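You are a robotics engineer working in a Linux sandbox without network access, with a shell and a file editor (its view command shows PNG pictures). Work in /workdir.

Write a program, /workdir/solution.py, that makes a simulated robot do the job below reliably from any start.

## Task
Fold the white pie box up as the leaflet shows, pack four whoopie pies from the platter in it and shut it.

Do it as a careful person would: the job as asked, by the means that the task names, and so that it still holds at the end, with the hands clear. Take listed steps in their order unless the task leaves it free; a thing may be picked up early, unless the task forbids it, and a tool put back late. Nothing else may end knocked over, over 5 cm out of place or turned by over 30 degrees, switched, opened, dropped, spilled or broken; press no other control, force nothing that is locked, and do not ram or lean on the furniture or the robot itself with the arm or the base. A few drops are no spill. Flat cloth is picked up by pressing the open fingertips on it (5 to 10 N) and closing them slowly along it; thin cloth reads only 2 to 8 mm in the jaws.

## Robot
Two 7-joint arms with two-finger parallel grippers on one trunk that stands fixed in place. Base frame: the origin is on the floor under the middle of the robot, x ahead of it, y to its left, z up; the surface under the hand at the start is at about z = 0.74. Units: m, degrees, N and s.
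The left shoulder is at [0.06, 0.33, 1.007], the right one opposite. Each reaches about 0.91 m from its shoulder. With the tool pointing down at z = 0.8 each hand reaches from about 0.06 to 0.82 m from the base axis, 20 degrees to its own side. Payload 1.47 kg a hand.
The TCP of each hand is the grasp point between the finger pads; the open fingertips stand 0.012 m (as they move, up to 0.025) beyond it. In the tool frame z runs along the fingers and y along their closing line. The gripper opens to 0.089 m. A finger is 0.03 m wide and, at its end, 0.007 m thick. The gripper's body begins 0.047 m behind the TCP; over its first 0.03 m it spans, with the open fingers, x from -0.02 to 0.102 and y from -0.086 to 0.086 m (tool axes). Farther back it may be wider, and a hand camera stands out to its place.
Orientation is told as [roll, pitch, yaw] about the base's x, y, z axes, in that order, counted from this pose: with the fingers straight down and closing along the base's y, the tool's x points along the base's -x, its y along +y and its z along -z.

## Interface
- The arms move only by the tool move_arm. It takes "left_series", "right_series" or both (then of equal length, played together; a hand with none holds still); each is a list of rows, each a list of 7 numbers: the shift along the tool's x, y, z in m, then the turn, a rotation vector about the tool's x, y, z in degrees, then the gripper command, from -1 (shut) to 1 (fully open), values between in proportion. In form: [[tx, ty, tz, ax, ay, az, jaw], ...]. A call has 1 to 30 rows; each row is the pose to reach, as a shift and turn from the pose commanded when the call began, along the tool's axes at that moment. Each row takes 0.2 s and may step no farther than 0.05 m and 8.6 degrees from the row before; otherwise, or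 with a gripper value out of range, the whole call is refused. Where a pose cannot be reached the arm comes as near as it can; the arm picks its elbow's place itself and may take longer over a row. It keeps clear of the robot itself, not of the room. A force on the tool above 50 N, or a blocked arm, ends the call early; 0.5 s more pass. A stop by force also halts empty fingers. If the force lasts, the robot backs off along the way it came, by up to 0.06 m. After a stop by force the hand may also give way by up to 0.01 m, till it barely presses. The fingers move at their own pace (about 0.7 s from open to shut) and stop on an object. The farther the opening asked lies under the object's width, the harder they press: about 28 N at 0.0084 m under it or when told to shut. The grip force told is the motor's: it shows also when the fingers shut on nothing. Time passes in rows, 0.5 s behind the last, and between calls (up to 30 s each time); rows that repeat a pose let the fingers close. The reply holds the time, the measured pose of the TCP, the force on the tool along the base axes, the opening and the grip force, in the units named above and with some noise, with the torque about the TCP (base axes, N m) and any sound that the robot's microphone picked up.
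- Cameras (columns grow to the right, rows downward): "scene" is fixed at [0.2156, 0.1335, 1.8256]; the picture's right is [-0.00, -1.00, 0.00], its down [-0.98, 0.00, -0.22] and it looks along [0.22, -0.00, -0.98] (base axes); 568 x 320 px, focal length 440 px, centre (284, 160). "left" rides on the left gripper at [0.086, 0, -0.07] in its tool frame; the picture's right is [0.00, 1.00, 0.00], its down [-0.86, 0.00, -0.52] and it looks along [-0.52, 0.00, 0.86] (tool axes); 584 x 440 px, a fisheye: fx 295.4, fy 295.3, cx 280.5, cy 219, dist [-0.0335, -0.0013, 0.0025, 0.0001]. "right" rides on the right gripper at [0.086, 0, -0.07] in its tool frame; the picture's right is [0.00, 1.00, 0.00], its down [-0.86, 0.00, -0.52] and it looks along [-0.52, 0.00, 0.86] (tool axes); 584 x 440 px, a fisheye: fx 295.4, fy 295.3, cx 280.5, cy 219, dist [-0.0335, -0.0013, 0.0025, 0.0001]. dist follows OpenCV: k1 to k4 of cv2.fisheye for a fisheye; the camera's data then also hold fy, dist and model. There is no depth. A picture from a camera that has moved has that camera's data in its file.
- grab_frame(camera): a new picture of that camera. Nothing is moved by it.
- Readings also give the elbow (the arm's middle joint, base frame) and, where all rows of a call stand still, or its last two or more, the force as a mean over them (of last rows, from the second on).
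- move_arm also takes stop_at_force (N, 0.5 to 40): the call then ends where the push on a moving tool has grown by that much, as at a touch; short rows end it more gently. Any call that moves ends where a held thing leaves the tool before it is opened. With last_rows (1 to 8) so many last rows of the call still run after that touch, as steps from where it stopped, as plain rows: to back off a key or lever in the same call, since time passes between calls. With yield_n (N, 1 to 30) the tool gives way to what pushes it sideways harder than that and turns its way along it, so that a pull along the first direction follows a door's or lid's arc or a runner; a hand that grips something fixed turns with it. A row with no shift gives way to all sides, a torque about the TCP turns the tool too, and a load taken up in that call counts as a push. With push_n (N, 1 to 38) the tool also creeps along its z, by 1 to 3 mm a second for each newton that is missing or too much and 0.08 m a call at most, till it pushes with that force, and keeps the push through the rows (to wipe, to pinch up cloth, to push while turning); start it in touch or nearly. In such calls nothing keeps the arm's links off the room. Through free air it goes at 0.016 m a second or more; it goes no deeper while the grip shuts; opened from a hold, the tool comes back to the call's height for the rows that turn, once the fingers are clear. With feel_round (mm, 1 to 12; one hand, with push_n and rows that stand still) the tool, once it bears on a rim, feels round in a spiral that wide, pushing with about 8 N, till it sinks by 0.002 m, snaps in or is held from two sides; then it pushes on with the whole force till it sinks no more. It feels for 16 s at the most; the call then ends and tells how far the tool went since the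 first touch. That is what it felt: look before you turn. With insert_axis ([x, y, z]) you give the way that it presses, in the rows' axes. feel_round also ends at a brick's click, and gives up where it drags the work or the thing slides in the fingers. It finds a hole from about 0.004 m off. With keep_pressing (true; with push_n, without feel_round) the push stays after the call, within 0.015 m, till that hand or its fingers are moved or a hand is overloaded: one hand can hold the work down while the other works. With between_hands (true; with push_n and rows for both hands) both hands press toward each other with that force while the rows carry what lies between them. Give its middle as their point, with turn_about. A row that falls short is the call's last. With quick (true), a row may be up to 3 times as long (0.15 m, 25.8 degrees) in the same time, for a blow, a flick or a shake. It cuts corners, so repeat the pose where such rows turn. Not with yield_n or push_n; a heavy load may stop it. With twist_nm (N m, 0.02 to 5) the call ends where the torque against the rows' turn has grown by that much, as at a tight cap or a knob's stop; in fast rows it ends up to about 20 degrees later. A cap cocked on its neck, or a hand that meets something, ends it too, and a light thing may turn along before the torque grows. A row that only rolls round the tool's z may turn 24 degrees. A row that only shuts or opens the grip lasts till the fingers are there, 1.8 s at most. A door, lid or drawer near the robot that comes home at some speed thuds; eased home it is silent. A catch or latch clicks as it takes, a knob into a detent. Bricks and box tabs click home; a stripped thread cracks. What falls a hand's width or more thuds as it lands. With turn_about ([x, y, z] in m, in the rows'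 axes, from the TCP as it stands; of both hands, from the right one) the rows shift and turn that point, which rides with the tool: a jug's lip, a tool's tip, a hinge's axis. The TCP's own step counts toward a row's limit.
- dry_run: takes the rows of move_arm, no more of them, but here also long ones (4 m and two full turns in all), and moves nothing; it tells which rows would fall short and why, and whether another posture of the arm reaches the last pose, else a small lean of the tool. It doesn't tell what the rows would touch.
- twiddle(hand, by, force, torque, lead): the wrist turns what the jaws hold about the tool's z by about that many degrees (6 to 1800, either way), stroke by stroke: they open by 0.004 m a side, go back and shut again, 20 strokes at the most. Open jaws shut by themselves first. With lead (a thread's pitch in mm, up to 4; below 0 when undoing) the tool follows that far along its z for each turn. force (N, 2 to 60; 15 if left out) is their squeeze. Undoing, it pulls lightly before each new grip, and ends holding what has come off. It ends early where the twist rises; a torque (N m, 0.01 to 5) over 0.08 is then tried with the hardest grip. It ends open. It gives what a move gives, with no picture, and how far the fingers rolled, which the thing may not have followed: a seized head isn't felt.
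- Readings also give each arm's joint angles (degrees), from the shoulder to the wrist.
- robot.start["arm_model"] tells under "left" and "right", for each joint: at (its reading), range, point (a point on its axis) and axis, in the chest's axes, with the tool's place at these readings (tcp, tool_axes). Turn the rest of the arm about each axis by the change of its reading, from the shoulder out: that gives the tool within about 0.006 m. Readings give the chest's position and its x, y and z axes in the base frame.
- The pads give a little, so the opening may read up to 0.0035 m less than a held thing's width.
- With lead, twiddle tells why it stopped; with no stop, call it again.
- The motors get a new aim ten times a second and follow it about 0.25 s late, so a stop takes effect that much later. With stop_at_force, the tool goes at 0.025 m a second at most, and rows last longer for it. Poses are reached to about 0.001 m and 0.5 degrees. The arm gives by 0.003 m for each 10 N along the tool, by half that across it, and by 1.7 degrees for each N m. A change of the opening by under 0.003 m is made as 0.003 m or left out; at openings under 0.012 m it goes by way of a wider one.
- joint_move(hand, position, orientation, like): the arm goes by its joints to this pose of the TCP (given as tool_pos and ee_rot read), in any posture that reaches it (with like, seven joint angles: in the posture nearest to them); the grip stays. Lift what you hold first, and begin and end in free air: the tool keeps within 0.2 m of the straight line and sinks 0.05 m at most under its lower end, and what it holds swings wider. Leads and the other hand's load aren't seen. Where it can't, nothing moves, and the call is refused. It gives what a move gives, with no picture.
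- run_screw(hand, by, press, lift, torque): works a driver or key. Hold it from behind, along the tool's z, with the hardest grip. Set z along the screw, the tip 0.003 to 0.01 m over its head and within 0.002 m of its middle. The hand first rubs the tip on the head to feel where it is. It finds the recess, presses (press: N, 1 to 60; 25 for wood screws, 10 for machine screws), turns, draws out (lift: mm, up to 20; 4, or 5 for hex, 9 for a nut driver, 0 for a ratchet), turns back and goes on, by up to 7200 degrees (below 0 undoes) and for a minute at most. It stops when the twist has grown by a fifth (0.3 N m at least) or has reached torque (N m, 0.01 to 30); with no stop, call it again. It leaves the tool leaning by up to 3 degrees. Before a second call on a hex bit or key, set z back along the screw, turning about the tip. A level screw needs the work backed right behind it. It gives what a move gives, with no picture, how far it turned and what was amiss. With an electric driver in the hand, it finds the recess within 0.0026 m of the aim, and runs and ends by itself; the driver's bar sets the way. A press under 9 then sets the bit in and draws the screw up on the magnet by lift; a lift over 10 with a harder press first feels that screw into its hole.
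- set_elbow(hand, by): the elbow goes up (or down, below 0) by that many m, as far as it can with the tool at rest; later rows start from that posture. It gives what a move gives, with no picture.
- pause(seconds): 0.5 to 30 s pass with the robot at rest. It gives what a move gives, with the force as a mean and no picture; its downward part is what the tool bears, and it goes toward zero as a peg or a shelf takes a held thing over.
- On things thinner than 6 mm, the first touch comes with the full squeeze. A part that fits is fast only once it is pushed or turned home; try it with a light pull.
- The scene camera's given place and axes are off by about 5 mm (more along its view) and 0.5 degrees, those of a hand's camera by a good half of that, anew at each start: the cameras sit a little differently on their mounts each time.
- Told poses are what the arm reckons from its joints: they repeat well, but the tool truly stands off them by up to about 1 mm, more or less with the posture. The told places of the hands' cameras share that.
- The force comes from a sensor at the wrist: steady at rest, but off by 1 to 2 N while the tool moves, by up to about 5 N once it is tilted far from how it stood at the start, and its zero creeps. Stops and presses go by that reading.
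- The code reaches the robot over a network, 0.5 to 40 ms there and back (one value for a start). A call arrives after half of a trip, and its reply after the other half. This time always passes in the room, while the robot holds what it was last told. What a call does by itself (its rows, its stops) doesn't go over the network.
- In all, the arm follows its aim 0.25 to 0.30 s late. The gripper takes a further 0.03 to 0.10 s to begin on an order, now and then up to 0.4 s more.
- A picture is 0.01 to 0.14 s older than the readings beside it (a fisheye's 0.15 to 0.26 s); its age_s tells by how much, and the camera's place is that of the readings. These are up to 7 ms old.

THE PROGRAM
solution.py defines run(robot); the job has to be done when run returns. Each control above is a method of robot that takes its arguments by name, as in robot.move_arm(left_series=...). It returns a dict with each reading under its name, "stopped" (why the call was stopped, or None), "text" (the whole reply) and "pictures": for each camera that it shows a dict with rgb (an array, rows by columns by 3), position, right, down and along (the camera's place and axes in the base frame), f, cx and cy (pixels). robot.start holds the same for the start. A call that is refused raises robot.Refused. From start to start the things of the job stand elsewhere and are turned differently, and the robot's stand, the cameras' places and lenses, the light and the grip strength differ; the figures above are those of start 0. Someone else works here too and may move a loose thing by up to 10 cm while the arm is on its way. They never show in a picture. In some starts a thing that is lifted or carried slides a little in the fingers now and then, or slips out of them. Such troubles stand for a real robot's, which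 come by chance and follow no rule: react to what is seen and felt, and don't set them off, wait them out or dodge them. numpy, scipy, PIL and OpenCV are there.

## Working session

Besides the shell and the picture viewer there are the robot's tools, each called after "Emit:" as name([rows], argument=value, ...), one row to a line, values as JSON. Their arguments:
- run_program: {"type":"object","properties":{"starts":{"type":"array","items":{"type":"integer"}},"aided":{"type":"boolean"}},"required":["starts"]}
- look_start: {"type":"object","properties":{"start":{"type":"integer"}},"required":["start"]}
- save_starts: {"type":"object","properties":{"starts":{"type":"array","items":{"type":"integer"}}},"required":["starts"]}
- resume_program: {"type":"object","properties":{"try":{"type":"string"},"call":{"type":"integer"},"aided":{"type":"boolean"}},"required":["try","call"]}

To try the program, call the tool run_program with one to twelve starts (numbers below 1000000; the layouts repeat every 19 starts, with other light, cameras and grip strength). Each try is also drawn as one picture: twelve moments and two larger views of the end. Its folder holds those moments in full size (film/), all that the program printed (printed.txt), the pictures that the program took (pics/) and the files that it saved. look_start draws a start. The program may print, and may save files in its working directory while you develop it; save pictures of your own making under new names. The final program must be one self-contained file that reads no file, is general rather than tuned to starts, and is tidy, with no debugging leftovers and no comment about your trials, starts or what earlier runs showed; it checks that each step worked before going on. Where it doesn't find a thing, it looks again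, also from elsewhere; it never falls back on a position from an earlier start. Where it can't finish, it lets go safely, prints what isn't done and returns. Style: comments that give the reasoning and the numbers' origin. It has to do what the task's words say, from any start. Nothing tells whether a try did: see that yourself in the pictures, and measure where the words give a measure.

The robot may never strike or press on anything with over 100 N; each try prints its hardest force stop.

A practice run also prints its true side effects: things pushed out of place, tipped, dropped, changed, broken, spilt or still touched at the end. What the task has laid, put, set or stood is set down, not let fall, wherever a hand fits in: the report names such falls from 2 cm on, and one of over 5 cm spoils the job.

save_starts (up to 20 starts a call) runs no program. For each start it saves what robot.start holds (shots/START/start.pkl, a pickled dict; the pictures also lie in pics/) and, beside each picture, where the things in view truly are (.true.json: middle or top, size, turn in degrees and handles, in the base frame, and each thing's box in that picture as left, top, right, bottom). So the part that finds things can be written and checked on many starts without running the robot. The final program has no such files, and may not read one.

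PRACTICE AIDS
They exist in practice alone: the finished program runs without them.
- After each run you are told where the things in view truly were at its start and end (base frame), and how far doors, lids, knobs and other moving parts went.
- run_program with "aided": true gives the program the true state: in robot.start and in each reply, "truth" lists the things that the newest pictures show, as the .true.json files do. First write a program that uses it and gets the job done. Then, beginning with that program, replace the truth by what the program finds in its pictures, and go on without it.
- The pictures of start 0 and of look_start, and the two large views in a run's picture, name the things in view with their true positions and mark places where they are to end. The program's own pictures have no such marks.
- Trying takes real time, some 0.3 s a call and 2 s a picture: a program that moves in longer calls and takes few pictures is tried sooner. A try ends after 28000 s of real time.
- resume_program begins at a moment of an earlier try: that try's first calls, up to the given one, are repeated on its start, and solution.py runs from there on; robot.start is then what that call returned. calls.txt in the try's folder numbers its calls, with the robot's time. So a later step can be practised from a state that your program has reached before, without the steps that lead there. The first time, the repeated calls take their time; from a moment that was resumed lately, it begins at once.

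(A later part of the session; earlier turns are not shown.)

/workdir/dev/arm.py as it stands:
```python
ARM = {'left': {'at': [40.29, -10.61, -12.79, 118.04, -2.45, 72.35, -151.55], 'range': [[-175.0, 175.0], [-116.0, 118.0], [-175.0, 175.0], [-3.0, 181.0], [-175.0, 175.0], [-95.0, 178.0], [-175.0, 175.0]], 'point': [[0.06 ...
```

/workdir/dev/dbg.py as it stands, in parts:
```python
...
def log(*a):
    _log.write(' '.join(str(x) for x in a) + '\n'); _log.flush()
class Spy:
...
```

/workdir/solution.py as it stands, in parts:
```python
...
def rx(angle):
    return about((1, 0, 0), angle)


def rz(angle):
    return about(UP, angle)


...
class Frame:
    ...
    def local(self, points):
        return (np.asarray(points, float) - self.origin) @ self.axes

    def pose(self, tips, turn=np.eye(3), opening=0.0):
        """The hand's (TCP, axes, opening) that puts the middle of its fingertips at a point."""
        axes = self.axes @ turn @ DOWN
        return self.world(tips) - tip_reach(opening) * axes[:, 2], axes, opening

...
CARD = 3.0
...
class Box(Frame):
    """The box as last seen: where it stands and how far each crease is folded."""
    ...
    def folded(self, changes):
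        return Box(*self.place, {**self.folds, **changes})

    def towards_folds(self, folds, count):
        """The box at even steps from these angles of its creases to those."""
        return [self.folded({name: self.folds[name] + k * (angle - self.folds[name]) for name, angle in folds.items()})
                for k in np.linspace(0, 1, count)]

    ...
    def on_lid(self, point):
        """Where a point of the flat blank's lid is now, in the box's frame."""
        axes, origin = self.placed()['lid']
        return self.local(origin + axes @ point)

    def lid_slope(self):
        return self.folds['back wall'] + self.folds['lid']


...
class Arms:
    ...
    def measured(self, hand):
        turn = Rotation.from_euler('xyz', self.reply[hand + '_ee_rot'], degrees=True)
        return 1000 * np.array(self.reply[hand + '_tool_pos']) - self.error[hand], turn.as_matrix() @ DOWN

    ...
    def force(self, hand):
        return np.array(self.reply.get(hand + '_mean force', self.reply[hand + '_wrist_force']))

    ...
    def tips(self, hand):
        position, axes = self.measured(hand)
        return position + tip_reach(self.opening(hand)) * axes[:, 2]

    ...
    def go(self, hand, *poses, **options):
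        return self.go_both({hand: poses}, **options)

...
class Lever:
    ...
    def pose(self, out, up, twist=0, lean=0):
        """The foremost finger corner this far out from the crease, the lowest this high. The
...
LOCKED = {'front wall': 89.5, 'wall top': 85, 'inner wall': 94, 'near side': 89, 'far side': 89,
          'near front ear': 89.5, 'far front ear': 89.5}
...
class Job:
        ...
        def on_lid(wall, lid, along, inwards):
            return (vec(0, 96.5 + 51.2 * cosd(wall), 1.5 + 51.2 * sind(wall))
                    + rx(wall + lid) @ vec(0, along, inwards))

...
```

```bash
cd /workdir && cat > dev/x9.py <<'EOF'

BOX = (434.8, 129.3, 0.7); FOLDS = (0.4, 17.8)
def run(robot):
    robot.start.setdefault('arm_model', ARM)
    s = Spy(robot); job = Job(s); s.job = job; arms = job.arms
    job.views = {}
    box = job.box = Box(*BOX).folded({**LOCKED, 'back wall': FOLDS[0], 'lid': FOLDS[1]})
    def grip(state): return state.on_lid((0, 315, CARD / 2)), rx(max(state.lid_slope(), 25) - 90) @ rz(180)
    arms.aim = {L: box.pose(*grip(box)), R: (*arms.measured(R), 0)}; arms.pressing = {L, R}
    def show(tag):
        r = arms.reply
        log(tag, r['time_s'], r['stopped'], *['| %s tip %s F %s J %s E %s' % (h[0], box.local(arms.tips(h)), arms.force(h), np.array(r[h + '_joint angles']).round(1), np.array(r[h + '_elbow']) * 1000) for h in (L, R)], r['chest position'])
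    up = box.towards_folds({'back wall': 89, 'lid': 17}, 13)
    down = up[-1].towards_folds({'back wall': 0.4, 'lid': 17.8}, 13)
    try:
        if VARIANT == 0:
            arms.go(L, arms.aim[L], wait=27); show('still')
        arms.go(L, *[box.pose(*grip(st)) for st in up], wait=15, step=STEP); show('up')
    except Exception: show('fail'); log(traceback.format_exc()[-300:])
EOF
(cat src/*.py dev/dbg.py dev/arm.py dev/x9.py; echo 'VARIANT = 0; STEP = 45') > solution.py
```

```text
(no output)
```

Emit:
resume_program(try="062_start69", call=230, aided=true)

```text
start 69: the program ran to its end; ended at 390 s after 2 calls; force stops 0; side effects: pie box is still touched; pie box lid is still touched; pie box flap is still touched; picture: runs/066_start69/film.png
truly, at the start (base frame, m): white pie box middle [0.414, 0.116, 0.741], turned -30.0 degrees; whoopie pie middle [0.462, -0.196, 0.766], turned 171.0 degrees; white pie box inside top [0.415, 0.117, 0.743], turned -30.0 degrees; whoopie pie middle [0.389, -0.241, 0.766], turned -119.0 degrees; whoopie pie middle [0.437, -0.319, 0.766], turned 31.0 degrees; whoopie pie middle [0.51, -0.275, 0.766], turned 101.0 degrees; white pie box right side middle [0.516, 0.057, 0.741], turned to 0.0 degrees (shut 90.0, open 0.0); white pie box right front ear middle [0.454, -0.049, 0.741], turned to -0.0 degrees (shut 90.0, open 0.0); white pie box right back ear middle [0.577, 0.162, 0.741], turned to 0.0 degrees (shut 90.0, open 0.0); leaflet middle [0.755, 0.149, 0.873], turned -101.0 degrees; white pie box front wall middle [0.353, 0.01, 0.741], turned to -0.0 degrees (shut 90.0, open 0.0); white pie box wall top middle [0.338, -0.015, 0.741], turned to -0.0 degrees (shut 90.0, open 0.0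); platter middle [0.449, -0.258, 0.746], turned 31.0 degrees; white pie box inner wall middle [0.324, -0.04, 0.741], turned to 0.0 degrees (shut 90.0, open 0.0); white pie box back wall middle [0.476, 0.221, 0.741], turned to -0.0 degrees (shut 90.0, open 0.0); white pie box right lid wing middle [0.629, 0.272, 0.741], turned to 0.0 degrees (shut 90.0, open 0.0)
truly, at the end (base frame, m): white pie box middle [0.436, 0.127, 0.741], turned 0.0 degrees; whoopie pie middle [0.462, -0.196, 0.766], turned 171.0 degrees; white pie box inside top [0.436, 0.128, 0.743], turned 0.0 degrees; whoopie pie middle [0.389, -0.241, 0.766], turned -119.0 degrees; whoopie pie middle [0.437, -0.319, 0.766], turned 31.0 degrees; whoopie pie middle [0.51, -0.275, 0.766], turned 101.0 degrees; white pie box lid flap middle [0.436, 0.17, 0.987], turned to -0.8 degrees (shut 90.0, open 0.0); white pie box left side middle [0.344, 0.127, 0.767], turned to 89.2 degrees (shut 90.0, open 0.0); white pie box inner wall middle [0.437, 0.037, 0.768], turned to 91.1 degrees (shut 90.0, open 0.0); white pie box back wall middle [0.436, 0.227, 0.767], turned to 83.0 degrees (shut 90.0, open 0.0); white pie box wall top middle [0.437, 0.033, 0.793], turned to 88.1 degrees (shut 90.0, open 0.0); white pie box lid middle [0.436, 0.203, 0.88], turned to 24.0 degrees (shut 90.0, open 0.0); white pie box right side middle [0.528, 0.127, 0.767], turned to 89.0 degrees (shut 90.0, open 0.0); white pie box left back ear middle [0.373, 0.22, 0.767], turned to 89.1 degrees (shut 90.0, open 0.0); white pie box right back ear middle [0.499, 0.221, 0.767], turned to 89.1 degrees (shut 90.0, open 0.0); white pie box right front ear middle [0.499, 0.034, 0.768], turned to 89.6 degrees (shut 90.0, open 0.0)
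truly, parts that move: white pie box right side turns from 90 (shut) to 0 (open) degrees: 0 at the start, 0 to 89.2 on the way, 89 at the end; white pie box right front ear turns from 90 (shut) to 0 (open) degrees: -0 at the start, -0 to 89.6 on the way, 89.6 at the end; white pie box right back ear turns from 90 (shut) to 0 (open) degrees: 0 at the start, 0 to 89.1 on the way, 89.1 at the end; white pie box front wall turns from 90 (shut) to 0 (open) degrees: -0 at the start, -0 to -0 on the way, -0 at the end; white pie box wall top turns from 90 (shut) to 0 (open) degrees: -0 at the start, -0 to 88.8 on the way, 88.1 at the end; white pie box inner wall turns from 90 (shut) to 0 (open) degrees: 0 at the start, 0 to 91.1 on the way, 91.1 at the end; white pie box back wall turns from 90 (shut) to 0 (open) degrees: -0 at the start, -0 to 83 on the way, 83 at the end; white pie box right lid wing turns from 90 (shut) to 0 (open) degrees: 0 at the start, 0 to 0 on the way, 0 at the end
```

```bash
cd /workdir && cp dev/solution_062.py solution.py && cut -c1-420 runs/066_start69/log.txt
```

```text
still 384.1 None | l tip [ -0.7 305.9  53.8] F [ 0.5 -0.5  1.2] J [-25.6  38.2 -20.6 109.7  49.8  97.2 -72.3] E [ 250.2  442.  1206.9] | r tip [-9.8 14.9  3.9] F [ 1.4  1.5 16. ] J [   6.7   41.8   43.6  122.4   21.8    1.5 -166.3] E [ 278.2 -267.9 1199.9] [-0.0002, -0.0002, 1.007]
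up 390.2 None | l tip [ -1.2  50.9 213.4] F [-4.4  2.3 -5.6] J [  5.7  -6.8  23.7 121.9 -11.8  73.1  33.9] E [  71.   308.  1303.9] | r tip [-8.7 13.8  3.9] F [ 2.4  1.2 15.9] J [   6.5   41.8   43.7  122.5   21.8    1.5 -166.3] E [ 277.9 -268.6 1200. ] [-0.0002, -0.0001, 1.007]
```

```bash
cd /workdir && (cat src/*.py dev/dbg.py dev/arm.py dev/x9.py; echo 'VARIANT = 1; STEP = 45') > solution.py; ls runs/062_start69 runs/062_start69/film; sed -n 1,5p runs/062_start69/printed.txt
```

```text
runs/062_start69:
calls.txt
film
film.png
pics
printed.txt
solution.py

runs/062_start69/film:
00_0s.png
01_41s.png
02_63s.png
03_100s.png
04_150s.png
05_191s.png
06_264s.png
07_328s.png
08_461s.png
09_636s.png
10_709s.png
11_786s.png
While trying to stand the back wall and lid up: stopped in row 9 (right hand): the force on the tool passed its limit at 50 N (the readings are from after the stop); the commanded pose is now the measured one.
The box is folded, holds four pies and is shut.
```

Emit:
resume_program(try="062_start69", call=230, aided=true)

```text
start 69: the program ran to its end; ended at 380 s after 1 calls; force stops 1, the hardest at 50 N; side effects: pie box is still touched; pie box lid is still touched; pie box flap is still touched; picture: runs/067_start69/film.png
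truly, at the start (base frame, m): white pie box middle [0.414, 0.116, 0.741], turned -30.0 degrees; whoopie pie middle [0.462, -0.196, 0.766], turned 171.0 degrees; white pie box inside top [0.415, 0.117, 0.743], turned -30.0 degrees; whoopie pie middle [0.389, -0.241, 0.766], turned -119.0 degrees; whoopie pie middle [0.437, -0.319, 0.766], turned 31.0 degrees; whoopie pie middle [0.51, -0.275, 0.766], turned 101.0 degrees; white pie box right side middle [0.516, 0.057, 0.741], turned to 0.0 degrees (shut 90.0, open 0.0); white pie box right front ear middle [0.454, -0.049, 0.741], turned to -0.0 degrees (shut 90.0, open 0.0); white pie box right back ear middle [0.577, 0.162, 0.741], turned to 0.0 degrees (shut 90.0, open 0.0); leaflet middle [0.755, 0.149, 0.873], turned -101.0 degrees; white pie box front wall middle [0.353, 0.01, 0.741], turned to -0.0 degrees (shut 90.0, open 0.0); white pie box wall top middle [0.338, -0.015, 0.741], turned to -0.0 degrees (shut 90.0, open 0.0); platter middle [0.449, -0.258, 0.746], turned 31.0 degrees; white pie box inner wall middle [0.324, -0.04, 0.741], turned to 0.0 degrees (shut 90.0, open 0.0); white pie box back wall middle [0.476, 0.221, 0.741], turned to -0.0 degrees (shut 90.0, open 0.0); white pie box right lid wing middle [0.629, 0.272, 0.741], turned to 0.0 degrees (shut 90.0, open 0.0)
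truly, at the end (base frame, m): white pie box middle [0.437, 0.126, 0.743], turned 0.0 degrees; whoopie pie middle [0.462, -0.196, 0.766], turned 171.0 degrees; white pie box inside top [0.437, 0.128, 0.745], turned 0.0 degrees; whoopie pie middle [0.389, -0.241, 0.766], turned -119.0 degrees; whoopie pie middle [0.437, -0.319, 0.766], turned 31.0 degrees; whoopie pie middle [0.51, -0.275, 0.766], turned 101.0 degrees; white pie box lid flap middle [0.435, 0.344, 0.964], turned to -1.3 degrees (shut 90.0, open 0.0); white pie box left side middle [0.345, 0.125, 0.769], turned to 89.2 degrees (shut 90.0, open 0.0); white pie box inner wall middle [0.438, 0.036, 0.768], turned to 91.2 degrees (shut 90.0, open 0.0); white pie box wall top middle [0.438, 0.032, 0.793], turned to 88.0 degrees (shut 90.0, open 0.0); white pie box lid middle [0.436, 0.299, 0.861], turned to 27.8 degrees (shut 90.0, open 0.0); white pie box right side middle [0.529, 0.126, 0.769], turned to 89.0 degrees (shut 90.0, open 0.0); white pie box left back ear middle [0.373, 0.221, 0.771], turned to 85.0 degrees (shut 90.0, open 0.0); white pie box back wall middle [0.436, 0.243, 0.761], turned to 37.7 degrees (shut 90.0, open 0.0); white pie box right back ear middle [0.5, 0.222, 0.771], turned to 84.7 degrees (shut 90.0, open 0.0); white pie box right front ear middle [0.5, 0.033, 0.768], turned to 89.6 degrees (shut 90.0, open 0.0)
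truly, parts that move: white pie box right side turns from 90 (shut) to 0 (open) degrees: 0 at the start, 0 to 89.2 on the way, 89 at the end; white pie box right front ear turns from 90 (shut) to 0 (open) degrees: -0 at the start, -0 to 89.6 on the way, 89.6 at the end; white pie box right back ear turns from 90 (shut) to 0 (open) degrees: 0 at the start, 0 to 84.7 on the way, 84.7 at the end; white pie box front wall turns from 90 (shut) to 0 (open) degrees: -0 at the start, -0 to -0 on the way, -0 at the end; white pie box wall top turns from 90 (shut) to 0 (open) degrees: -0 at the start, -0 to 88.8 on the way, 88 at the end; white pie box inner wall turns from 90 (shut) to 0 (open) degrees: 0 at the start, 0 to 91.2 on the way, 91.2 at the end; white pie box back wall turns from 90 (shut) to 0 (open) degrees: -0 at the start, -0 to 37.7 on the way, 37.7 at the end; white pie box right lid wing turns from 90 (shut) to 0 (open) degrees: 0 at the start, 0 to 0 on the way, 0 at the end
```

```bash
cd /workdir && cp dev/solution_062.py solution.py && cut -c1-420 runs/067_start69/log.txt
```

```text
   >> 1 ['stopped in row 9 (right hand): the force on the tool passed its limit at 50 N (the readings are from after the stop); the commanded pose is now the measured one']
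fail 380.2 stopped in row 9 (right hand): the force on the tool passed its limit at 50 N (the readings are from after the stop); the commanded pose is now the measured one | l tip [  0.1 200.1 192.1] F [ 0.7 -3.  -0.9] J [ -2.5 -13.8 -11.9 135.1  23.2  66.4 -24.4] E [  38.8  340.  1304. ] | r tip [-8.7 14.3  6.7] F [-0.6 -0.2  5.2] J [   6.3   41.7   44.   122.5   21.7    1.3 -166.1] E [ 278.  -268.8 1201.1] [-0.0006
^^^^^^^^^^^^^^^^^^^^^^^^^^^^^^^^^^^^^^^^^^^^^^^^^^^^^^^
  File "solution.py", line 669, in play
    raise Trouble(why)
<run_path>.Trouble: stopped in row 9 (right hand): the force on the tool passed its limit at 50 N (the readings are from after the stop); the commanded pose is now the measured one
```

```bash
cd /workdir && ls runs/067_start69/film runs/067_start69/pics; cat runs/067_start69/calls.txt | tail -3
```

```text
runs/067_start69/film:
00_376s.png
01_376s.png
02_376s.png
03_376s.png
04_376s.png
05_376s.png
06_380s.png
07_380s.png
08_380s.png
09_380s.png
10_380s.png
11_380s.png
229 376.4 s move_arm
230 378.0 s move_arm
231 380.2 s move_armls: cannot access 'runs/067_start69/pics': No such file or directory
```

```bash
cd /workdir && python - <<'EOF'
s=open('dev/x9.py').read()
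s=s.replace("        arms.go(L, *[box.pose(*grip(st)) for st in up], wait=15, step=STEP); show('up')",
"""        if VARIANT == 2:
            for n in (6, 7, 8, 9, 10, 13):
                arms.go(L, *[box.pose(*grip(st)) for st in up[:n]], step=STEP); show('up %d' % n)
                arms.go(L, *[box.pose(*grip(st)) for st in ([box] + up[:n])[::-1]], step=STEP); show('back')
            return
        arms.go(L, *[box.pose(*grip(st)) for st in up], wait=15, step=STEP); show('up')""")
open('dev/x9.py','w').write(s)
EOF
(cat src/*.py dev/dbg.py dev/arm.py dev/x9.py; echo 'VARIANT = 2; STEP = 45') > solution.py
```

```text
(no output)
```

Emit:
resume_program(try="062_start69", call=230, aided=true)

```text
start 69: the program ran to its end; ended at 407 s after 12 calls; force stops 0; side effects: pie box is still touched; pie box lid is still touched; pie box flap is still touched; picture: runs/068_start69/film.png
truly, at the start (base frame, m): white pie box middle [0.414, 0.116, 0.741], turned -30.0 degrees; whoopie pie middle [0.462, -0.196, 0.766], turned 171.0 degrees; white pie box inside top [0.415, 0.117, 0.743], turned -30.0 degrees; whoopie pie middle [0.389, -0.241, 0.766], turned -119.0 degrees; whoopie pie middle [0.437, -0.319, 0.766], turned 31.0 degrees; whoopie pie middle [0.51, -0.275, 0.766], turned 101.0 degrees; white pie box right side middle [0.516, 0.057, 0.741], turned to 0.0 degrees (shut 90.0, open 0.0); white pie box right front ear middle [0.454, -0.049, 0.741], turned to -0.0 degrees (shut 90.0, open 0.0); white pie box right back ear middle [0.577, 0.162, 0.741], turned to 0.0 degrees (shut 90.0, open 0.0); leaflet middle [0.755, 0.149, 0.873], turned -101.0 degrees; white pie box front wall middle [0.353, 0.01, 0.741], turned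 to -0.0 degrees (shut 90.0, open 0.0); white pie box wall top middle [0.338, -0.015, 0.741], turned to -0.0 degrees (shut 90.0, open 0.0); platter middle [0.449, -0.258, 0.746], turned 31.0 degrees; white pie box inner wall middle [0.324, -0.04, 0.741], turned to 0.0 degrees (shut 90.0, open 0.0); white pie box back wall middle [0.476, 0.221, 0.741], turned to -0.0 degrees (shut 90.0, open 0.0); white pie box right lid wing middle [0.629, 0.272, 0.741], turned to 0.0 degrees (shut 90.0, open 0.0)
truly, at the end (base frame, m): white pie box middle [0.435, 0.127, 0.741], turned 0.0 degrees; whoopie pie middle [0.462, -0.196, 0.766], turned 171.0 degrees; white pie box inside top [0.435, 0.129, 0.743], turned 0.0 degrees; whoopie pie middle [0.389, -0.241, 0.766], turned -119.0 degrees; whoopie pie middle [0.437, -0.319, 0.766], turned 31.0 degrees; whoopie pie middle [0.51, -0.275, 0.766], turned 101.0 degrees; white pie box lid flap middle [0.434, 0.467, 0.808], turned to 6.1 degrees (shut 90.0, open 0.0); white pie box left side middle [0.343, 0.127, 0.767], turned to 89.2 degrees (shut 90.0, open 0.0); white pie box inner wall middle [0.435, 0.037, 0.768], turned to 92.1 degrees (shut 90.0, open 0.0); white pie box wall top middle [0.435, 0.033, 0.793], turned to 87.1 degrees (shut 90.0, open 0.0); white pie box right side middle [0.527, 0.127, 0.767], turned to 89.0 degrees (shut 90.0, open 0.0); white pie box lid middle [0.434, 0.362, 0.77], turned to 18.3 degrees (shut 90.0, open 0.0); white pie box left back ear middle [0.371, 0.223, 0.767], turned to 84.5 degrees (shut 90.0, open 0.0); white pie box right front ear middle [0.497, 0.034, 0.768], turned to 89.6 degrees (shut 90.0, open 0.0); white pie box right back ear middle [0.498, 0.225, 0.767], turned to 81.2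 degrees (shut 90.0, open 0.0); white pie box back wall middle [0.434, 0.249, 0.741], turned to 0.0 degrees (shut 90.0, open 0.0)
truly, parts that move: white pie box right side turns from 90 (shut) to 0 (open) degrees: 0 at the start, 0 to 89.2 on the way, 89 at the end; white pie box right front ear turns from 90 (shut) to 0 (open) degrees: -0 at the start, -0 to 89.6 on the way, 89.6 at the end; white pie box right back ear turns from 90 (shut) to 0 (open) degrees: 0 at the start, 0 to 88.1 on the way, 81.2 at the end; white pie box front wall turns from 90 (shut) to 0 (open) degrees: -0 at the start, -0 to -0 on the way, -0 at the end; white pie box wall top turns from 90 (shut) to 0 (open) degrees: -0 at the start, -0 to 88.8 on the way, 87.1 at the end; white pie box inner wall turns from 90 (shut) to 0 (open) degrees: 0 at the start, 0 to 92.1 on the way, 92.1 at the end; white pie box back wall turns from 90 (shut) to 0 (open) degrees: -0 at the start, -0 to 70.9 on the way, 0 at the end; white pie box right lid wing turns from 90 (shut) to 0 (open) degrees: 0 at the start, 0 to 0 on the way, 0 at the end
```

```bash
cd /workdir && cp dev/solution_062.py solution.py && cut -c1-400 runs/068_start69/log.txt
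```

```text
up 6 379.7 None | l tip [ -0.8 231.5 165.6] F [-0.6 -1.8 -6.8] J [ -5.9  -5.6 -18.5 133.   31.8  70.7 -39.2] E [  78.8  349.  1303. ] | r tip [-9.6 15.1  3.8] F [ 1.7  2.5 15.6] J [   6.7   41.8   43.6  122.4   21.9    1.5 -166.2] E [ 278.2 -267.9 1199.9] [-0.0001, -0.0001, 1.007]
back 381.6 None | l tip [  0.9 306.2  54.1] F [0.9 1.3 2. ] J [-23.5  38.8 -23.2 109.5  51.1  98.2 -73.1] E [ 255.   437.  1204.9] | r tip [-9.6 14.9  3.8] F [ 1.2  1.4 16.1] J [   6.7   41.8   43.6  122.4   21.8    1.5 -166.2] E [ 278.2 -267.9 1199.9] [-0.0002, -0.0001, 1.007]
up 7 383.6 None | l tip [ -1.  209.3 184. ] F [-2.2 -2.  -5.9] J [ -0.4 -12.7 -16.6 135.5  25.1  66.4 -27.9] E [  45.   344.9 1304. ] | r tip [-9.8 14.7  3.8] F [ 1.5  2.2 15.5] J [   6.6   41.9   43.7  122.4   21.8    1.6 -166.3] E [ 278.2 -267.9 1199.9] [-0.0003, -0.0001, 1.007]
back 385.7 None | l tip [  0.4 306.6  55.1] F [1.2 0.4 1.7] J [-22.4  39.  -24.5 109.4  51.5  98.9 -73.4] E [ 256.9  435.1 1205. ] | r tip [-9.7 14.7  3.7] F [ 0.9  0.7 16.6] J [   6.6   41.8   43.6  122.4   21.8    1.6 -166.2] E [ 278.2 -267.9 1199.9] [-0.0002, -0.0001, 1.007]
up 8 387.9 None | l tip [ -0.6 186.3 196.7] F [-2.4  0.2 -5. ] J [  2.8 -16.7 -12.1 136.3  18.5  64.  -17. ] E [  25.1  343.  1301.9] | r tip [-9.5 14.8  3.7] F [ 1.6  1.9 15.9] J [   6.7   41.8   43.6  122.4   21.8    1.5 -166.2] E [ 278.2 -267.9 1199.9] [-0.0002, -0.0, 1.007]
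back 390.2 None | l tip [  0.3 307.8  54.3] F [0.7 2.8 2.3] J [-21.3  39.7 -26.1 109.1  52.2  99.7 -74.1] E [ 259.9  433.2 1201.8] | r tip [-9.8 14.6  3.7] F [ 0.8  0.5 16.9] J [   6.6   41.8   43.6  122.4   21.7    1.7 -166.2] E [ 278.2 -267.9 1199.9] [-0.0002, -0.0001, 1.007]
up 9 392.5 None | l tip [ -1.  160.9 206.1] F [-3.8  0.8 -3.9] J [  7.6 -18.9  -8.6 136.1  11.3  62.9  -5.2] E [  16.   343.9 1301.1] | r tip [-9.6 14.7  3.7] F [ 1.3  2.2 15.6] J [   6.6   41.8   43.6  122.5   21.7    1.6 -166.2] E [ 278.2 -267.9 1199.9] [-0.0002, -0.0, 1.007]
back 395.1 None | l tip [  0.8 308.4  54.9] F [2.5 3.4 2.4] J [-18.8  40.4 -29.1 109.   53.4 100.9 -75. ] E [ 265.   427.  1200.1] | r tip [-9.9 14.2  4. ] F [ 0.7  0.5 16.7] J [   6.5   41.8   43.7  122.5   21.7    1.6 -166.2] E [ 278.1 -269.  1200.1] [-0.0002, -0.0001, 1.007]
up 10 397.6 None | l tip [ -1.1 133.7 213.2] F [-2.8  1.5 -2.8] J [ 10.5 -18.7  -3.4 134.5   4.9  63.5   5.8] E [  17.   341.1 1300.9] | r tip [-9.7 14.3  4. ] F [ 1.1  1.7 15.9] J [   6.5   41.8   43.7  122.5   21.7    1.6 -166.1] E [ 277.9 -268.  1200. ] [-0.0003, -0.0001, 1.007]
back 400.4 None | l tip [  0.9 309.2  54.8] F [1.7 4.4 2.8] J [-16.2  41.4 -32.2 108.8  54.8 102.3 -75.9] E [ 270.1  420.  1197. ] | r tip [-10.   13.9   4. ] F [ 0.4 -0.1 17.1] J [   6.5   41.8   43.7  122.5   21.6    1.7 -166.1] E [ 278.  -269.2 1200.1] [-0.0002, -0.0001, 1.007]
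up 13 403.5 None | l tip [ -1.7  51.6 211.8] F [-5.5  1.9 -1.4] J [ 19.4  -6.3  10.4 122.  -13.2  73.3  35. ] E [  75.   314.8 1303.9] | r tip [-9.7 14.   4. ] F [ 0.9  1.7 16.2] J [   6.5   41.8   43.6  122.5   21.6    1.6 -166.1] E [ 278.  -269.2 1200.1] [-0.0003, -0.0002, 1.007]
back 406.8 None | l tip [  1.  310.1  55.3] F [2.7 5.7 2.9] J [-14.7  42.2 -34.2 108.6  55.6 103.5 -76.5] E [ 274.1  417.1 1195.2] | r tip [-10.3  13.6   3.9] F [ 0.3 -0.7 17.3] J [   6.5   41.7   43.7  122.6   21.5    1.8 -166.1] E [ 278.  -269.2 1200.1] [-0.0002, -0.0001, 1.007]
```

```bash
cd /workdir && cat src/*.py | cmp - solution.py && cmp solution.py dev/solution_062.py && echo "final build in place"
```

```text
final build in place
```

Emit:
run_program(starts=[71,72,73,74,75,76,77,78,79,80])

```text
start 71: the program ran to its end; ended at 687 s after 427 calls; force stops 0; side effects: none; picture: runs/069_start71/film.png
truly, at the start (base frame, m): white pie box middle [0.448, 0.243, 0.741], turned 27.0 degrees; whoopie pie middle [0.497, -0.177, 0.766], turned 54.0 degrees; white pie box inside top [0.447, 0.244, 0.743], turned 27.0 degrees; whoopie pie middle [0.46, -0.093, 0.766], turned -156.0 degrees; whoopie pie middle [0.381, -0.128, 0.766], turned -86.0 degrees; whoopie pie middle [0.418, -0.212, 0.766], turned -16.0 degrees; platter middle [0.439, -0.153, 0.746], turned -156.0 degrees; white pie box right side middle [0.553, 0.296, 0.741], turned to 0.0 degrees (shut 90.0, open 0.0); white pie box back wall middle [0.393, 0.352, 0.741], turned to -0.0 degrees (shut 90.0, open 0.0); white pie box right back ear middle [0.498, 0.404, 0.741], turned to 0.0 degrees (shut 90.0, open 0.0); white pie box front wall middle [0.503, 0.134, 0.741], turned to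 -0.0 degrees (shut 90.0, open 0.0); white pie box right front ear middle [0.608, 0.186, 0.741], turned to -0.0 degrees (shut 90.0, open 0.0); white pie box left side middle [0.343, 0.19, 0.741], turned to 0.0 degrees (shut 90.0, open 0.0); white pie box wall top middle [0.516, 0.108, 0.741], turned to -0.0 degrees (shut 90.0, open 0.0); white pie box left back ear middle [0.289, 0.299, 0.741], turned to 0.0 degrees (shut 90.0, open 0.0); leaflet middle [0.767, 0.241, 0.873], turned -93.0 degrees
truly, at the end (base frame, m): white pie box middle [0.433, 0.126, 0.741], turned 0.0 degrees; white pie box inside top [0.433, 0.127, 0.743], turned 0.0 degrees; white pie box wall top middle [0.433, 0.032, 0.793], turned to 86.7 degrees (shut 90.0, open 0.0); white pie box lid middle [0.433, 0.133, 0.792], turned to 92.9 degrees (shut 90.0, open 0.0); white pie box lid flap middle [0.433, 0.041, 0.77], turned to 86.8 degrees (shut 90.0, open 0.0); white pie box inner wall middle [0.433, 0.036, 0.768], turned to 92.4 degrees (shut 90.0, open 0.0); white pie box front wall middle [0.433, 0.029, 0.767], turned to 89.4 degrees (shut 90.0, open 0.0); white pie box left front ear middle [0.371, 0.032, 0.767], turned to 89.6 degrees (shut 90.0, open 0.0); white pie box back wall middle [0.433, 0.223, 0.767], turned to 87.6 degrees (shut 90.0, open 0.0); white pie box left back ear middle [0.37, 0.219, 0.767], turned to 89.6 degrees (shut 90.0, open 0.0); white pie box left lid wing middle [0.347, 0.129, 0.772], turned to 92.8 degrees (shut 90.0, open 0.0); white pie box right lid wing middle [0.519, 0.13, 0.772], turned to 93.2 degrees (shut 90.0, open 0.0); white pie box left side middle [0.342, 0.126, 0.767], turned to 89.3 degrees (shut 90.0, open 0.0); white pie box right side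 middle [0.525, 0.126, 0.767], turned to 89.3 degrees (shut 90.0, open 0.0); platter middle [0.439, -0.152, 0.746], turned -156.0 degrees; leaflet middle [0.767, 0.241, 0.873], turned -93.0 degrees
truly, parts that move: white pie box right side turns from 90 (shut) to 0 (open) degrees: 0 at the start, 0 to 140.7 on the way, 89.3 at the end; white pie box back wall turns from 90 (shut) to 0 (open) degrees: -0 at the start, -0.2 to 90.5 on the way, 87.6 at the end; white pie box right back ear turns from 90 (shut) to 0 (open) degrees: 0 at the start, -12.7 to 143.9 on the way, 89.6 at the end; white pie box front wall turns from 90 (shut) to 0 (open) degrees: -0 at the start, -0 to 90.7 on the way, 89.4 at the end; white pie box right front ear turns from 90 (shut) to 0 (open) degrees: -0 at the start, -12.7 to 143.5 on the way, 89.6 at the end; white pie box left side turns from 90 (shut) to 0 (open) degrees: 0 at the start, 0 to 141.8 on the way, 89.3 at the end; white pie box wall top turns from 90 (shut) to 0 (open) degrees: -0 at the start, -0 to 97.5 on the way, 86.7 at the end; white pie box left back ear turns from 90 (shut) to 0 (open) degrees: 0 at the start, -14.9 to 153.1 on the way, 89.6 at the end
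The box is folded, holds four pies and is shut.

start 72: the program ran to its end; ended at 688 s after 419 calls; force stops 0; side effects: none; picture: runs/069_start72/film.png
truly, at the start (base frame, m): white pie box middle [0.387, 0.213, 0.741], turned -7.0 degrees; whoopie pie middle [0.401, -0.102, 0.766], turned 122.0 degrees; white pie box inside top [0.387, 0.214, 0.743], turned -7.0 degrees; whoopie pie middle [0.309, -0.106, 0.766], turned -88.0 degrees; whoopie pie middle [0.313, -0.192, 0.766], turned -18.0 degrees; whoopie pie middle [0.405, -0.188, 0.766], turned 52.0 degrees; platter middle [0.357, -0.147, 0.746], turned -88.0 degrees; white pie box right side middle [0.503, 0.199, 0.741], turned to 0.0 degrees (shut 90.0, open 0.0); white pie box front wall middle [0.373, 0.091, 0.741], turned to -0.0 degrees (shut 90.0, open 0.0); white pie box right front ear middle [0.489, 0.078, 0.741], turned to -0.0 degrees (shut 90.0, open 0.0); white pie box wall top middle [0.37, 0.063, 0.741], turned to -0.0 degrees (shut 90.0, open 0.0); white pie box inner wall middle [0.366, 0.034, 0.741], turned to 0.0 degrees (shut 90.0, open 0.0); white pie box back wall middle [0.401, 0.334, 0.741], turned to -0.0 degrees (shut 90.0, open 0.0); white pie box left side middle [0.27, 0.226, 0.741], turned to 0.0 degrees (shut 90.0, open 0.0); white pie box right back ear middle [0.517, 0.32, 0.741], turned to 0.0 degrees (shut 90.0, open 0.0); white pie box left front ear middle [0.257, 0.104, 0.741], turned to -0.0 degrees (shut 90.0, open 0.0)
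truly, at the end (base frame, m): white pie box middle [0.405, 0.165, 0.741], turned -1.0 degrees; white pie box inside top [0.405, 0.166, 0.743], turned -1.0 degrees; white pie box wall top middle [0.404, 0.071, 0.793], turned to 85.0 degrees (shut 90.0, open 0.0); white pie box lid middle [0.405, 0.172, 0.792], turned to 92.6 degrees (shut 90.0, open 0.0); white pie box lid flap middle [0.404, 0.079, 0.771], turned to 87.1 degrees (shut 90.0, open 0.0); white pie box inner wall middle [0.404, 0.075, 0.768], turned to 94.1 degrees (shut 90.0, open 0.0); white pie box front wall middle [0.404, 0.068, 0.767], turned to 89.5 degrees (shut 90.0, open 0.0); white pie box left front ear middle [0.342, 0.072, 0.767], turned to 89.6 degrees (shut 90.0, open 0.0); white pie box back wall middle [0.406, 0.262, 0.767], turned to 87.5 degrees (shut 90.0, open 0.0); white pie box left back ear middle [0.343, 0.259, 0.767], turned to 89.6 degrees (shut 90.0, open 0.0); white pie box right lid wing middle [0.491, 0.167, 0.772], turned to 92.7 degrees (shut 90.0, open 0.0); white pie box left lid wing middle [0.319, 0.169, 0.772], turned to 91.8 degrees (shut 90.0, open 0.0); white pie box right side middle [0.497, 0.164, 0.767], turned to 89.5 degrees (shut 90.0, open 0.0); white pie box left side middle [0.313, 0.166, 0.767], turned to 89.3 degrees (shut 90.0, open 0.0); leaflet middle [0.696, 0.299, 0.873], turned -90.0 degrees; platter middle [0.357, -0.147, 0.746], turned -88.0 degrees
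truly, parts that move: white pie box right side turns from 90 (shut) to 0 (open) degrees: 0 at the start, 0 to 141.2 on the way, 89.5 at the end; white pie box front wall turns from 90 (shut) to 0 (open) degrees: -0 at the start, -0 to 90.5 on the way, 89.5 at the end; white pie box right front ear turns from 90 (shut) to 0 (open) degrees: -0 at the start, -13.7 to 142.4 on the way, 89.6 at the end; white pie box wall top turns from 90 (shut) to 0 (open) degrees: -0 at the start, -0 to 97.3 on the way, 85 at the end; white pie box inner wall turns from 90 (shut) to 0 (open) degrees: 0 at the start, 0 to 109.4 on the way, 94.1 at the end; white pie box back wall turns from 90 (shut) to 0 (open) degrees: -0 at the start, -0.2 to 90.5 on the way, 87.5 at the end; white pie box left side turns from 90 (shut) to 0 (open) degrees: 0 at the start, 0 to 142.2 on the way, 89.3 at the end; white pie box right back ear turns from 90 (shut) to 0 (open) degrees: 0 at the start, -13.7 to 152.3 on the way, 89.4 at the end
The box is folded, holds four pies and is shut.

start 73: the program ran to its end; ended at 719 s after 440 calls; force stops 0; side effects: none; picture: runs/069_start73/film.png
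truly, at the start (base frame, m): white pie box middle [0.414, 0.165, 0.741], turned 0.0 degrees; whoopie pie middle [0.496, -0.146, 0.766], turned 120.0 degrees; white pie box inside top [0.414, 0.167, 0.743], turned 0.0 degrees; whoopie pie middle [0.384, -0.203, 0.766], turned -20.0 degrees; whoopie pie middle [0.415, -0.116, 0.766], turned -170.0 degrees; whoopie pie middle [0.464, -0.232, 0.766], turned 50.0 degrees; platter middle [0.44, -0.174, 0.746], turned -20.0 degrees; white pie box right side middle [0.531, 0.164, 0.741], turned to 0.0 degrees (shut 90.0, open 0.0); white pie box back wall middle [0.415, 0.287, 0.741], turned to -0.0 degrees (shut 90.0, open 0.0); white pie box front wall middle [0.413, 0.043, 0.741], turned to -0.0 degrees (shut 90.0, open 0.0); white pie box left side middle [0.297, 0.166, 0.741], turned to 0.0 degrees (shut 90.0, open 0.0); white pie box right back ear middle [0.532, 0.286, 0.741], turned to 0.0 degrees (shut 90.0, open 0.0); white pie box wall top middle [0.413, 0.014, 0.741], turned to -0.0 degrees (shut 90.0, open 0.0); white pie box right front ear middle [0.53, 0.042, 0.741], turned to -0.0 degrees (shut 90.0, open 0.0); white pie box left back ear middle [0.298, 0.288, 0.741], turned to 0.0 degrees (shut 90.0, open 0.0); leaflet middle [0.672, 0.326, 0.873], turned -85.0 degrees
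truly, at the end (base frame, m): white pie box middle [0.38, 0.13, 0.741], turned 0.0 degrees; white pie box inside top [0.38, 0.131, 0.743], turned 0.0 degrees; white pie box wall top middle [0.38, 0.036, 0.793], turned to 84.4 degrees (shut 90.0, open 0.0); white pie box lid middle [0.38, 0.137, 0.792], turned to 92.6 degrees (shut 90.0, open 0.0); white pie box lid flap middle [0.38, 0.044, 0.771], turned to 87.1 degrees (shut 90.0, open 0.0); white pie box inner wall middle [0.38, 0.04, 0.768], turned to 94.7 degrees (shut 90.0, open 0.0); white pie box front wall middle [0.38, 0.033, 0.767], turned to 89.5 degrees (shut 90.0, open 0.0); white pie box left front ear middle [0.318, 0.036, 0.767], turned to 89.6 degrees (shut 90.0, open 0.0); white pie box back wall middle [0.381, 0.227, 0.767], turned to 87.6 degrees (shut 90.0, open 0.0); white pie box left back ear middle [0.317, 0.223, 0.767], turned to 89.6 degrees (shut 90.0, open 0.0); white pie box right lid wing middle [0.466, 0.133, 0.772], turned to 93.2 degrees (shut 90.0, open 0.0); white pie box left lid wing middle [0.294, 0.134, 0.772], turned to 91.8 degrees (shut 90.0, open 0.0); white pie box right side middle [0.472, 0.129, 0.767], turned to 89.3 degrees (shut 90.0, open 0.0); white pie box left side middle [0.289, 0.13, 0.767], turned to 89.3 degrees (shut 90.0, open 0.0); leaflet middle [0.672, 0.326, 0.873], turned -85.0 degrees; platter middle [0.44, -0.174, 0.746], turned -20.0 degrees
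truly, parts that move: white pie box right side turns from 90 (shut) to 0 (open) degrees: 0 at the start, 0 to 141.1 on the way, 89.3 at the end; white pie box back wall turns from 90 (shut) to 0 (open) degrees: -0 at the start, -0.1 to 90.5 on the way, 87.6 at the end; white pie box front wall turns from 90 (shut) to 0 (open) degrees: -0 at the start, -0 to 90.6 on the way, 89.5 at the end; white pie box left side turns from 90 (shut) to 0 (open) degrees: 0 at the start, 0 to 141.9 on the way, 89.3 at the end; white pie box right back ear turns from 90 (shut) to 0 (open) degrees: 0 at the start, -13.4 to 149.8 on the way, 89.6 at the end; white pie box wall top turns from 90 (shut) to 0 (open) degrees: -0 at the start, -0 to 97.6 on the way, 84.4 at the end; white pie box right front ear turns from 90 (shut) to 0 (open) degrees: -0 at the start, -13.5 to 144.2 on the way, 89.6 at the end; white pie box left back ear turns from 90 (shut) to 0 (open) degrees: 0 at the start, -15.7 to 147.1 on the way, 89.6 at the end
The box is folded, holds four pies and is shut.

start 74: the program ran to its end; ended at 703 s after 427 calls; force stops 0; side effects: none; picture: runs/069_start74/film.png
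truly, at the start (base frame, m): white pie box middle [0.504, 0.29, 0.741], turned -2.0 degrees; whoopie pie middle [0.57, -0.162, 0.766], turned -21.0 degrees; white pie box inside top [0.504, 0.291, 0.743], turned -2.0 degrees; whoopie pie middle [0.572, -0.076, 0.766], turned -91.0 degrees; whoopie pie middle [0.662, -0.164, 0.766], turned 49.0 degrees; whoopie pie middle [0.664, -0.078, 0.766], turned 119.0 degrees; white pie box front wall middle [0.499, 0.167, 0.741], turned to -0.0 degrees (shut 90.0, open 0.0); white pie box wall top middle [0.498, 0.139, 0.741], turned to -0.0 degrees (shut 90.0, open 0.0); white pie box inner wall middle [0.496, 0.11, 0.741], turned to 0.0 degrees (shut 90.0, open 0.0); white pie box left front ear middle [0.382, 0.172, 0.741], turned to -0.0 degrees (shut 90.0, open 0.0); white pie box left side middle [0.386, 0.294, 0.741], turned to 0.0 degrees (shut 90.0, open 0.0); white pie box right front ear middle [0.616, 0.162, 0.741], turned to -0.0 degrees (shut 90.0, open 0.0); white pie box right side middle [0.621, 0.285, 0.741], turned to 0.0 degrees (shut 90.0, open 0.0); white pie box back wall middle [0.508, 0.412, 0.741], turned to -0.0 degrees (shut 90.0, open 0.0); platter middle [0.617, -0.12, 0.746], turned -91.0 degrees; white pie box left back ear middle [0.392, 0.416, 0.741], turned to 0.0 degrees (shut 90.0, open 0.0)
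truly, at the end (base frame, m): white pie box middle [0.474, 0.125, 0.741], turned 0.0 degrees; white pie box inside top [0.474, 0.127, 0.743], turned 0.0 degrees; white pie box wall top middle [0.473, 0.032, 0.793], turned to 84.7 degrees (shut 90.0, open 0.0); white pie box lid middle [0.474, 0.132, 0.792], turned to 92.7 degrees (shut 90.0, open 0.0); white pie box lid flap middle [0.474, 0.04, 0.771], turned to 87.0 degrees (shut 90.0, open 0.0); white pie box inner wall middle [0.473, 0.036, 0.768], turned to 94.4 degrees (shut 90.0, open 0.0); white pie box front wall middle [0.473, 0.028, 0.767], turned to 89.5 degrees (shut 90.0, open 0.0); white pie box left front ear middle [0.411, 0.032, 0.767], turned to 89.6 degrees (shut 90.0, open 0.0); white pie box back wall middle [0.475, 0.223, 0.767], turned to 87.6 degrees (shut 90.0, open 0.0); white pie box left back ear middle [0.412, 0.219, 0.767], turned to 89.6 degrees (shut 90.0, open 0.0); white pie box right lid wing middle [0.56, 0.128, 0.772], turned to 93.2 degrees (shut 90.0, open 0.0); white pie box left lid wing middle [0.388, 0.13, 0.772], turned to 92.0 degrees (shut 90.0, open 0.0); white pie box right side middle [0.566, 0.125, 0.767], turned to 89.3 degrees (shut 90.0, open 0.0); white pie box left side middle [0.382, 0.126, 0.767], turned to 89.3 degrees (shut 90.0, open 0.0); platter middle [0.617, -0.12, 0.746], turned -91.0 degrees; leaflet middle [0.806, 0.223, 0.873], turned -98.0 degrees
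truly, parts that move: white pie box front wall turns from 90 (shut) to 0 (open) degrees: -0 at the start, -0 to 90.5 on the way, 89.5 at the end; white pie box wall top turns from 90 (shut) to 0 (open) degrees: -0 at the start, -0 to 97.1 on the way, 84.7 at the end; white pie box inner wall turns from 90 (shut) to 0 (open) degrees: 0 at the start, 0 to 109.6 on the way, 94.4 at the end; white pie box left front ear turns from 90 (shut) to 0 (open) degrees: -0 at the start, -15.9 to 144.7 on the way, 89.6 at the end; white pie box left side turns from 90 (shut) to 0 (open) degrees: 0 at the start, 0 to 141.9 on the way, 89.3 at the end; white pie box right front ear turns from 90 (shut) to 0 (open) degrees: -0 at the start, -14.2 to 142.7 on the way, 89.6 at the end; white pie box right side turns from 90 (shut) to 0 (open) degrees: 0 at the start, 0 to 141.4 on the way, 89.3 at the end; white pie box back wall turns from 90 (shut) to 0 (open) degrees: -0 at the start, -0.4 to 90.5 on the way, 87.6 at the end
The box is folded, holds four pies and is shut.

start 75: the program ran to its end; ended at 717 s after 431 calls; force stops 0; side effects: none; picture: runs/069_start75/film.png
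truly, at the start (base frame, m): white pie box middle [0.374, 0.286, 0.741], turned -17.0 degrees; whoopie pie middle [0.406, -0.194, 0.766], turned -11.0 degrees; white pie box inside top [0.374, 0.287, 0.743], turned -17.0 degrees; whoopie pie middle [0.437, -0.072, 0.766], turned -151.0 degrees; whoopie pie middle [0.481, -0.152, 0.766], turned 59.0 degrees; whoopie pie middle [0.362, -0.114, 0.766], turned -81.0 degrees; platter middle [0.422, -0.133, 0.746], turned -151.0 degrees; white pie box right front ear middle [0.45, 0.134, 0.741], turned to -0.0 degrees (shut 90.0, open 0.0); white pie box front wall middle [0.338, 0.169, 0.741], turned to -0.0 degrees (shut 90.0, open 0.0); white pie box wall top middle [0.329, 0.141, 0.741], turned to -0.0 degrees (shut 90.0, open 0.0); white pie box right side middle [0.486, 0.251, 0.741], turned to 0.0 degrees (shut 90.0, open 0.0); white pie box inner wall middle [0.321, 0.114, 0.741], turned to 0.0 degrees (shut 90.0, open 0.0); white pie box left front ear middle [0.226, 0.202, 0.741], turned to -0.0 degrees (shut 90.0, open 0.0); leaflet middle [0.734, 0.229, 0.873], turned -75.0 degrees; white pie box right back ear middle [0.521, 0.368, 0.741], turned to 0.0 degrees (shut 90.0, open 0.0); white pie box left side middle [0.261, 0.32, 0.741], turned to 0.0 degrees (shut 90.0, open 0.0)
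truly, at the end (base frame, m): white pie box middle [0.404, 0.164, 0.741], turned 0.0 degrees; white pie box inside top [0.404, 0.165, 0.743], turned 0.0 degrees; white pie box wall top middle [0.403, 0.07, 0.793], turned to 85.3 degrees (shut 90.0, open 0.0); white pie box lid middle [0.404, 0.171, 0.792], turned to 92.8 degrees (shut 90.0, open 0.0); white pie box lid flap middle [0.403, 0.078, 0.77], turned to 86.9 degrees (shut 90.0, open 0.0); white pie box inner wall middle [0.403, 0.074, 0.768], turned to 93.9 degrees (shut 90.0, open 0.0); white pie box front wall middle [0.403, 0.067, 0.767], turned to 89.5 degrees (shut 90.0, open 0.0); white pie box left front ear middle [0.341, 0.071, 0.767], turned to 89.6 degrees (shut 90.0, open 0.0); white pie box back wall middle [0.405, 0.261, 0.767], turned to 87.6 degrees (shut 90.0, open 0.0); white pie box left back ear middle [0.342, 0.258, 0.767], turned to 89.6 degrees (shut 90.0, open 0.0); white pie box right lid wing middle [0.49, 0.167, 0.772], turned to 91.9 degrees (shut 90.0, open 0.0); white pie box left lid wing middle [0.318, 0.168, 0.772], turned to 92.4 degrees (shut 90.0, open 0.0); white pie box right side middle [0.496, 0.163, 0.767], turned to 89.3 degrees (shut 90.0, open 0.0); white pie box left side middle [0.312, 0.164, 0.767], turned to 89.3 degrees (shut 90.0, open 0.0); platter middle [0.422, -0.133, 0.746], turned -151.0 degrees; leaflet middle [0.734, 0.229, 0.873], turned -75.0 degrees
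truly, parts that move: white pie box right front ear turns from 90 (shut) to 0 (open) degrees: -0 at the start, -13.9 to 143.7 on the way, 89.6 at the end; white pie box front wall turns from 90 (shut) to 0 (open) degrees: -0 at the start, -0 to 90.5 on the way, 89.5 at the end; white pie box wall top turns from 90 (shut) to 0 (open) degrees: -0 at the start, -0 to 97 on the way, 85.3 at the end; white pie box right side turns from 90 (shut) to 0 (open) degrees: 0 at the start, 0 to 141.3 on the way, 89.3 at the end; white pie box inner wall turns from 90 (shut) to 0 (open) degrees: 0 at the start, 0 to 109.7 on the way, 93.9 at the end; white pie box left front ear turns from 90 (shut) to 0 (open) degrees: -0 at the start, -14.4 to 145 on the way, 89.6 at the end; white pie box right back ear turns from 90 (shut) to 0 (open) degrees: 0 at the start, -13.9 to 149.4 on the way, 89.6 at the end; white pie box left side turns from 90 (shut) to 0 (open) degrees: 0 at the start, 0 to 141.5 on the way, 89.3 at the end
The box is folded, holds four pies and is shut.

start 76: the program ran to its end; ended at 720 s after 428 calls; force stops 0; side effects: none; picture: runs/069_start76/film.png
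truly, at the start (base frame, m): white pie box middle [0.443, 0.244, 0.741], turned -5.0 degrees; whoopie pie middle [0.549, -0.105, 0.766], turned 172.0 degrees; white pie box inside top [0.443, 0.246, 0.743], turned -5.0 degrees; whoopie pie middle [0.598, -0.183, 0.766], turned 102.0 degrees; whoopie pie middle [0.476, -0.151, 0.766], turned -118.0 degrees; whoopie pie middle [0.525, -0.229, 0.766], turned 32.0 degrees; platter middle [0.537, -0.167, 0.746], turned 32.0 degrees; white pie box left front ear middle [0.315, 0.133, 0.741], turned to -0.0 degrees (shut 90.0, open 0.0); white pie box front wall middle [0.431, 0.122, 0.741], turned to -0.0 degrees (shut 90.0, open 0.0); white pie box wall top middle [0.428, 0.093, 0.741], turned to -0.0 degrees (shut 90.0, open 0.0); white pie box inner wall middle [0.426, 0.065, 0.741], turned to 0.0 degrees (shut 90.0, open 0.0); white pie box left side middle [0.326, 0.255, 0.741], turned to 0.0 degrees (shut 90.0, open 0.0); white pie box right front ear middle [0.548, 0.111, 0.741], turned to -0.0 degrees (shut 90.0, open 0.0); white pie box right side middle [0.559, 0.233, 0.741], turned to 0.0 degrees (shut 90.0, open 0.0); white pie box left back ear middle [0.338, 0.376, 0.741], turned to 0.0 degrees (shut 90.0, open 0.0); white pie box back wall middle [0.454, 0.366, 0.741], turned to -0.0 degrees (shut 90.0, open 0.0)
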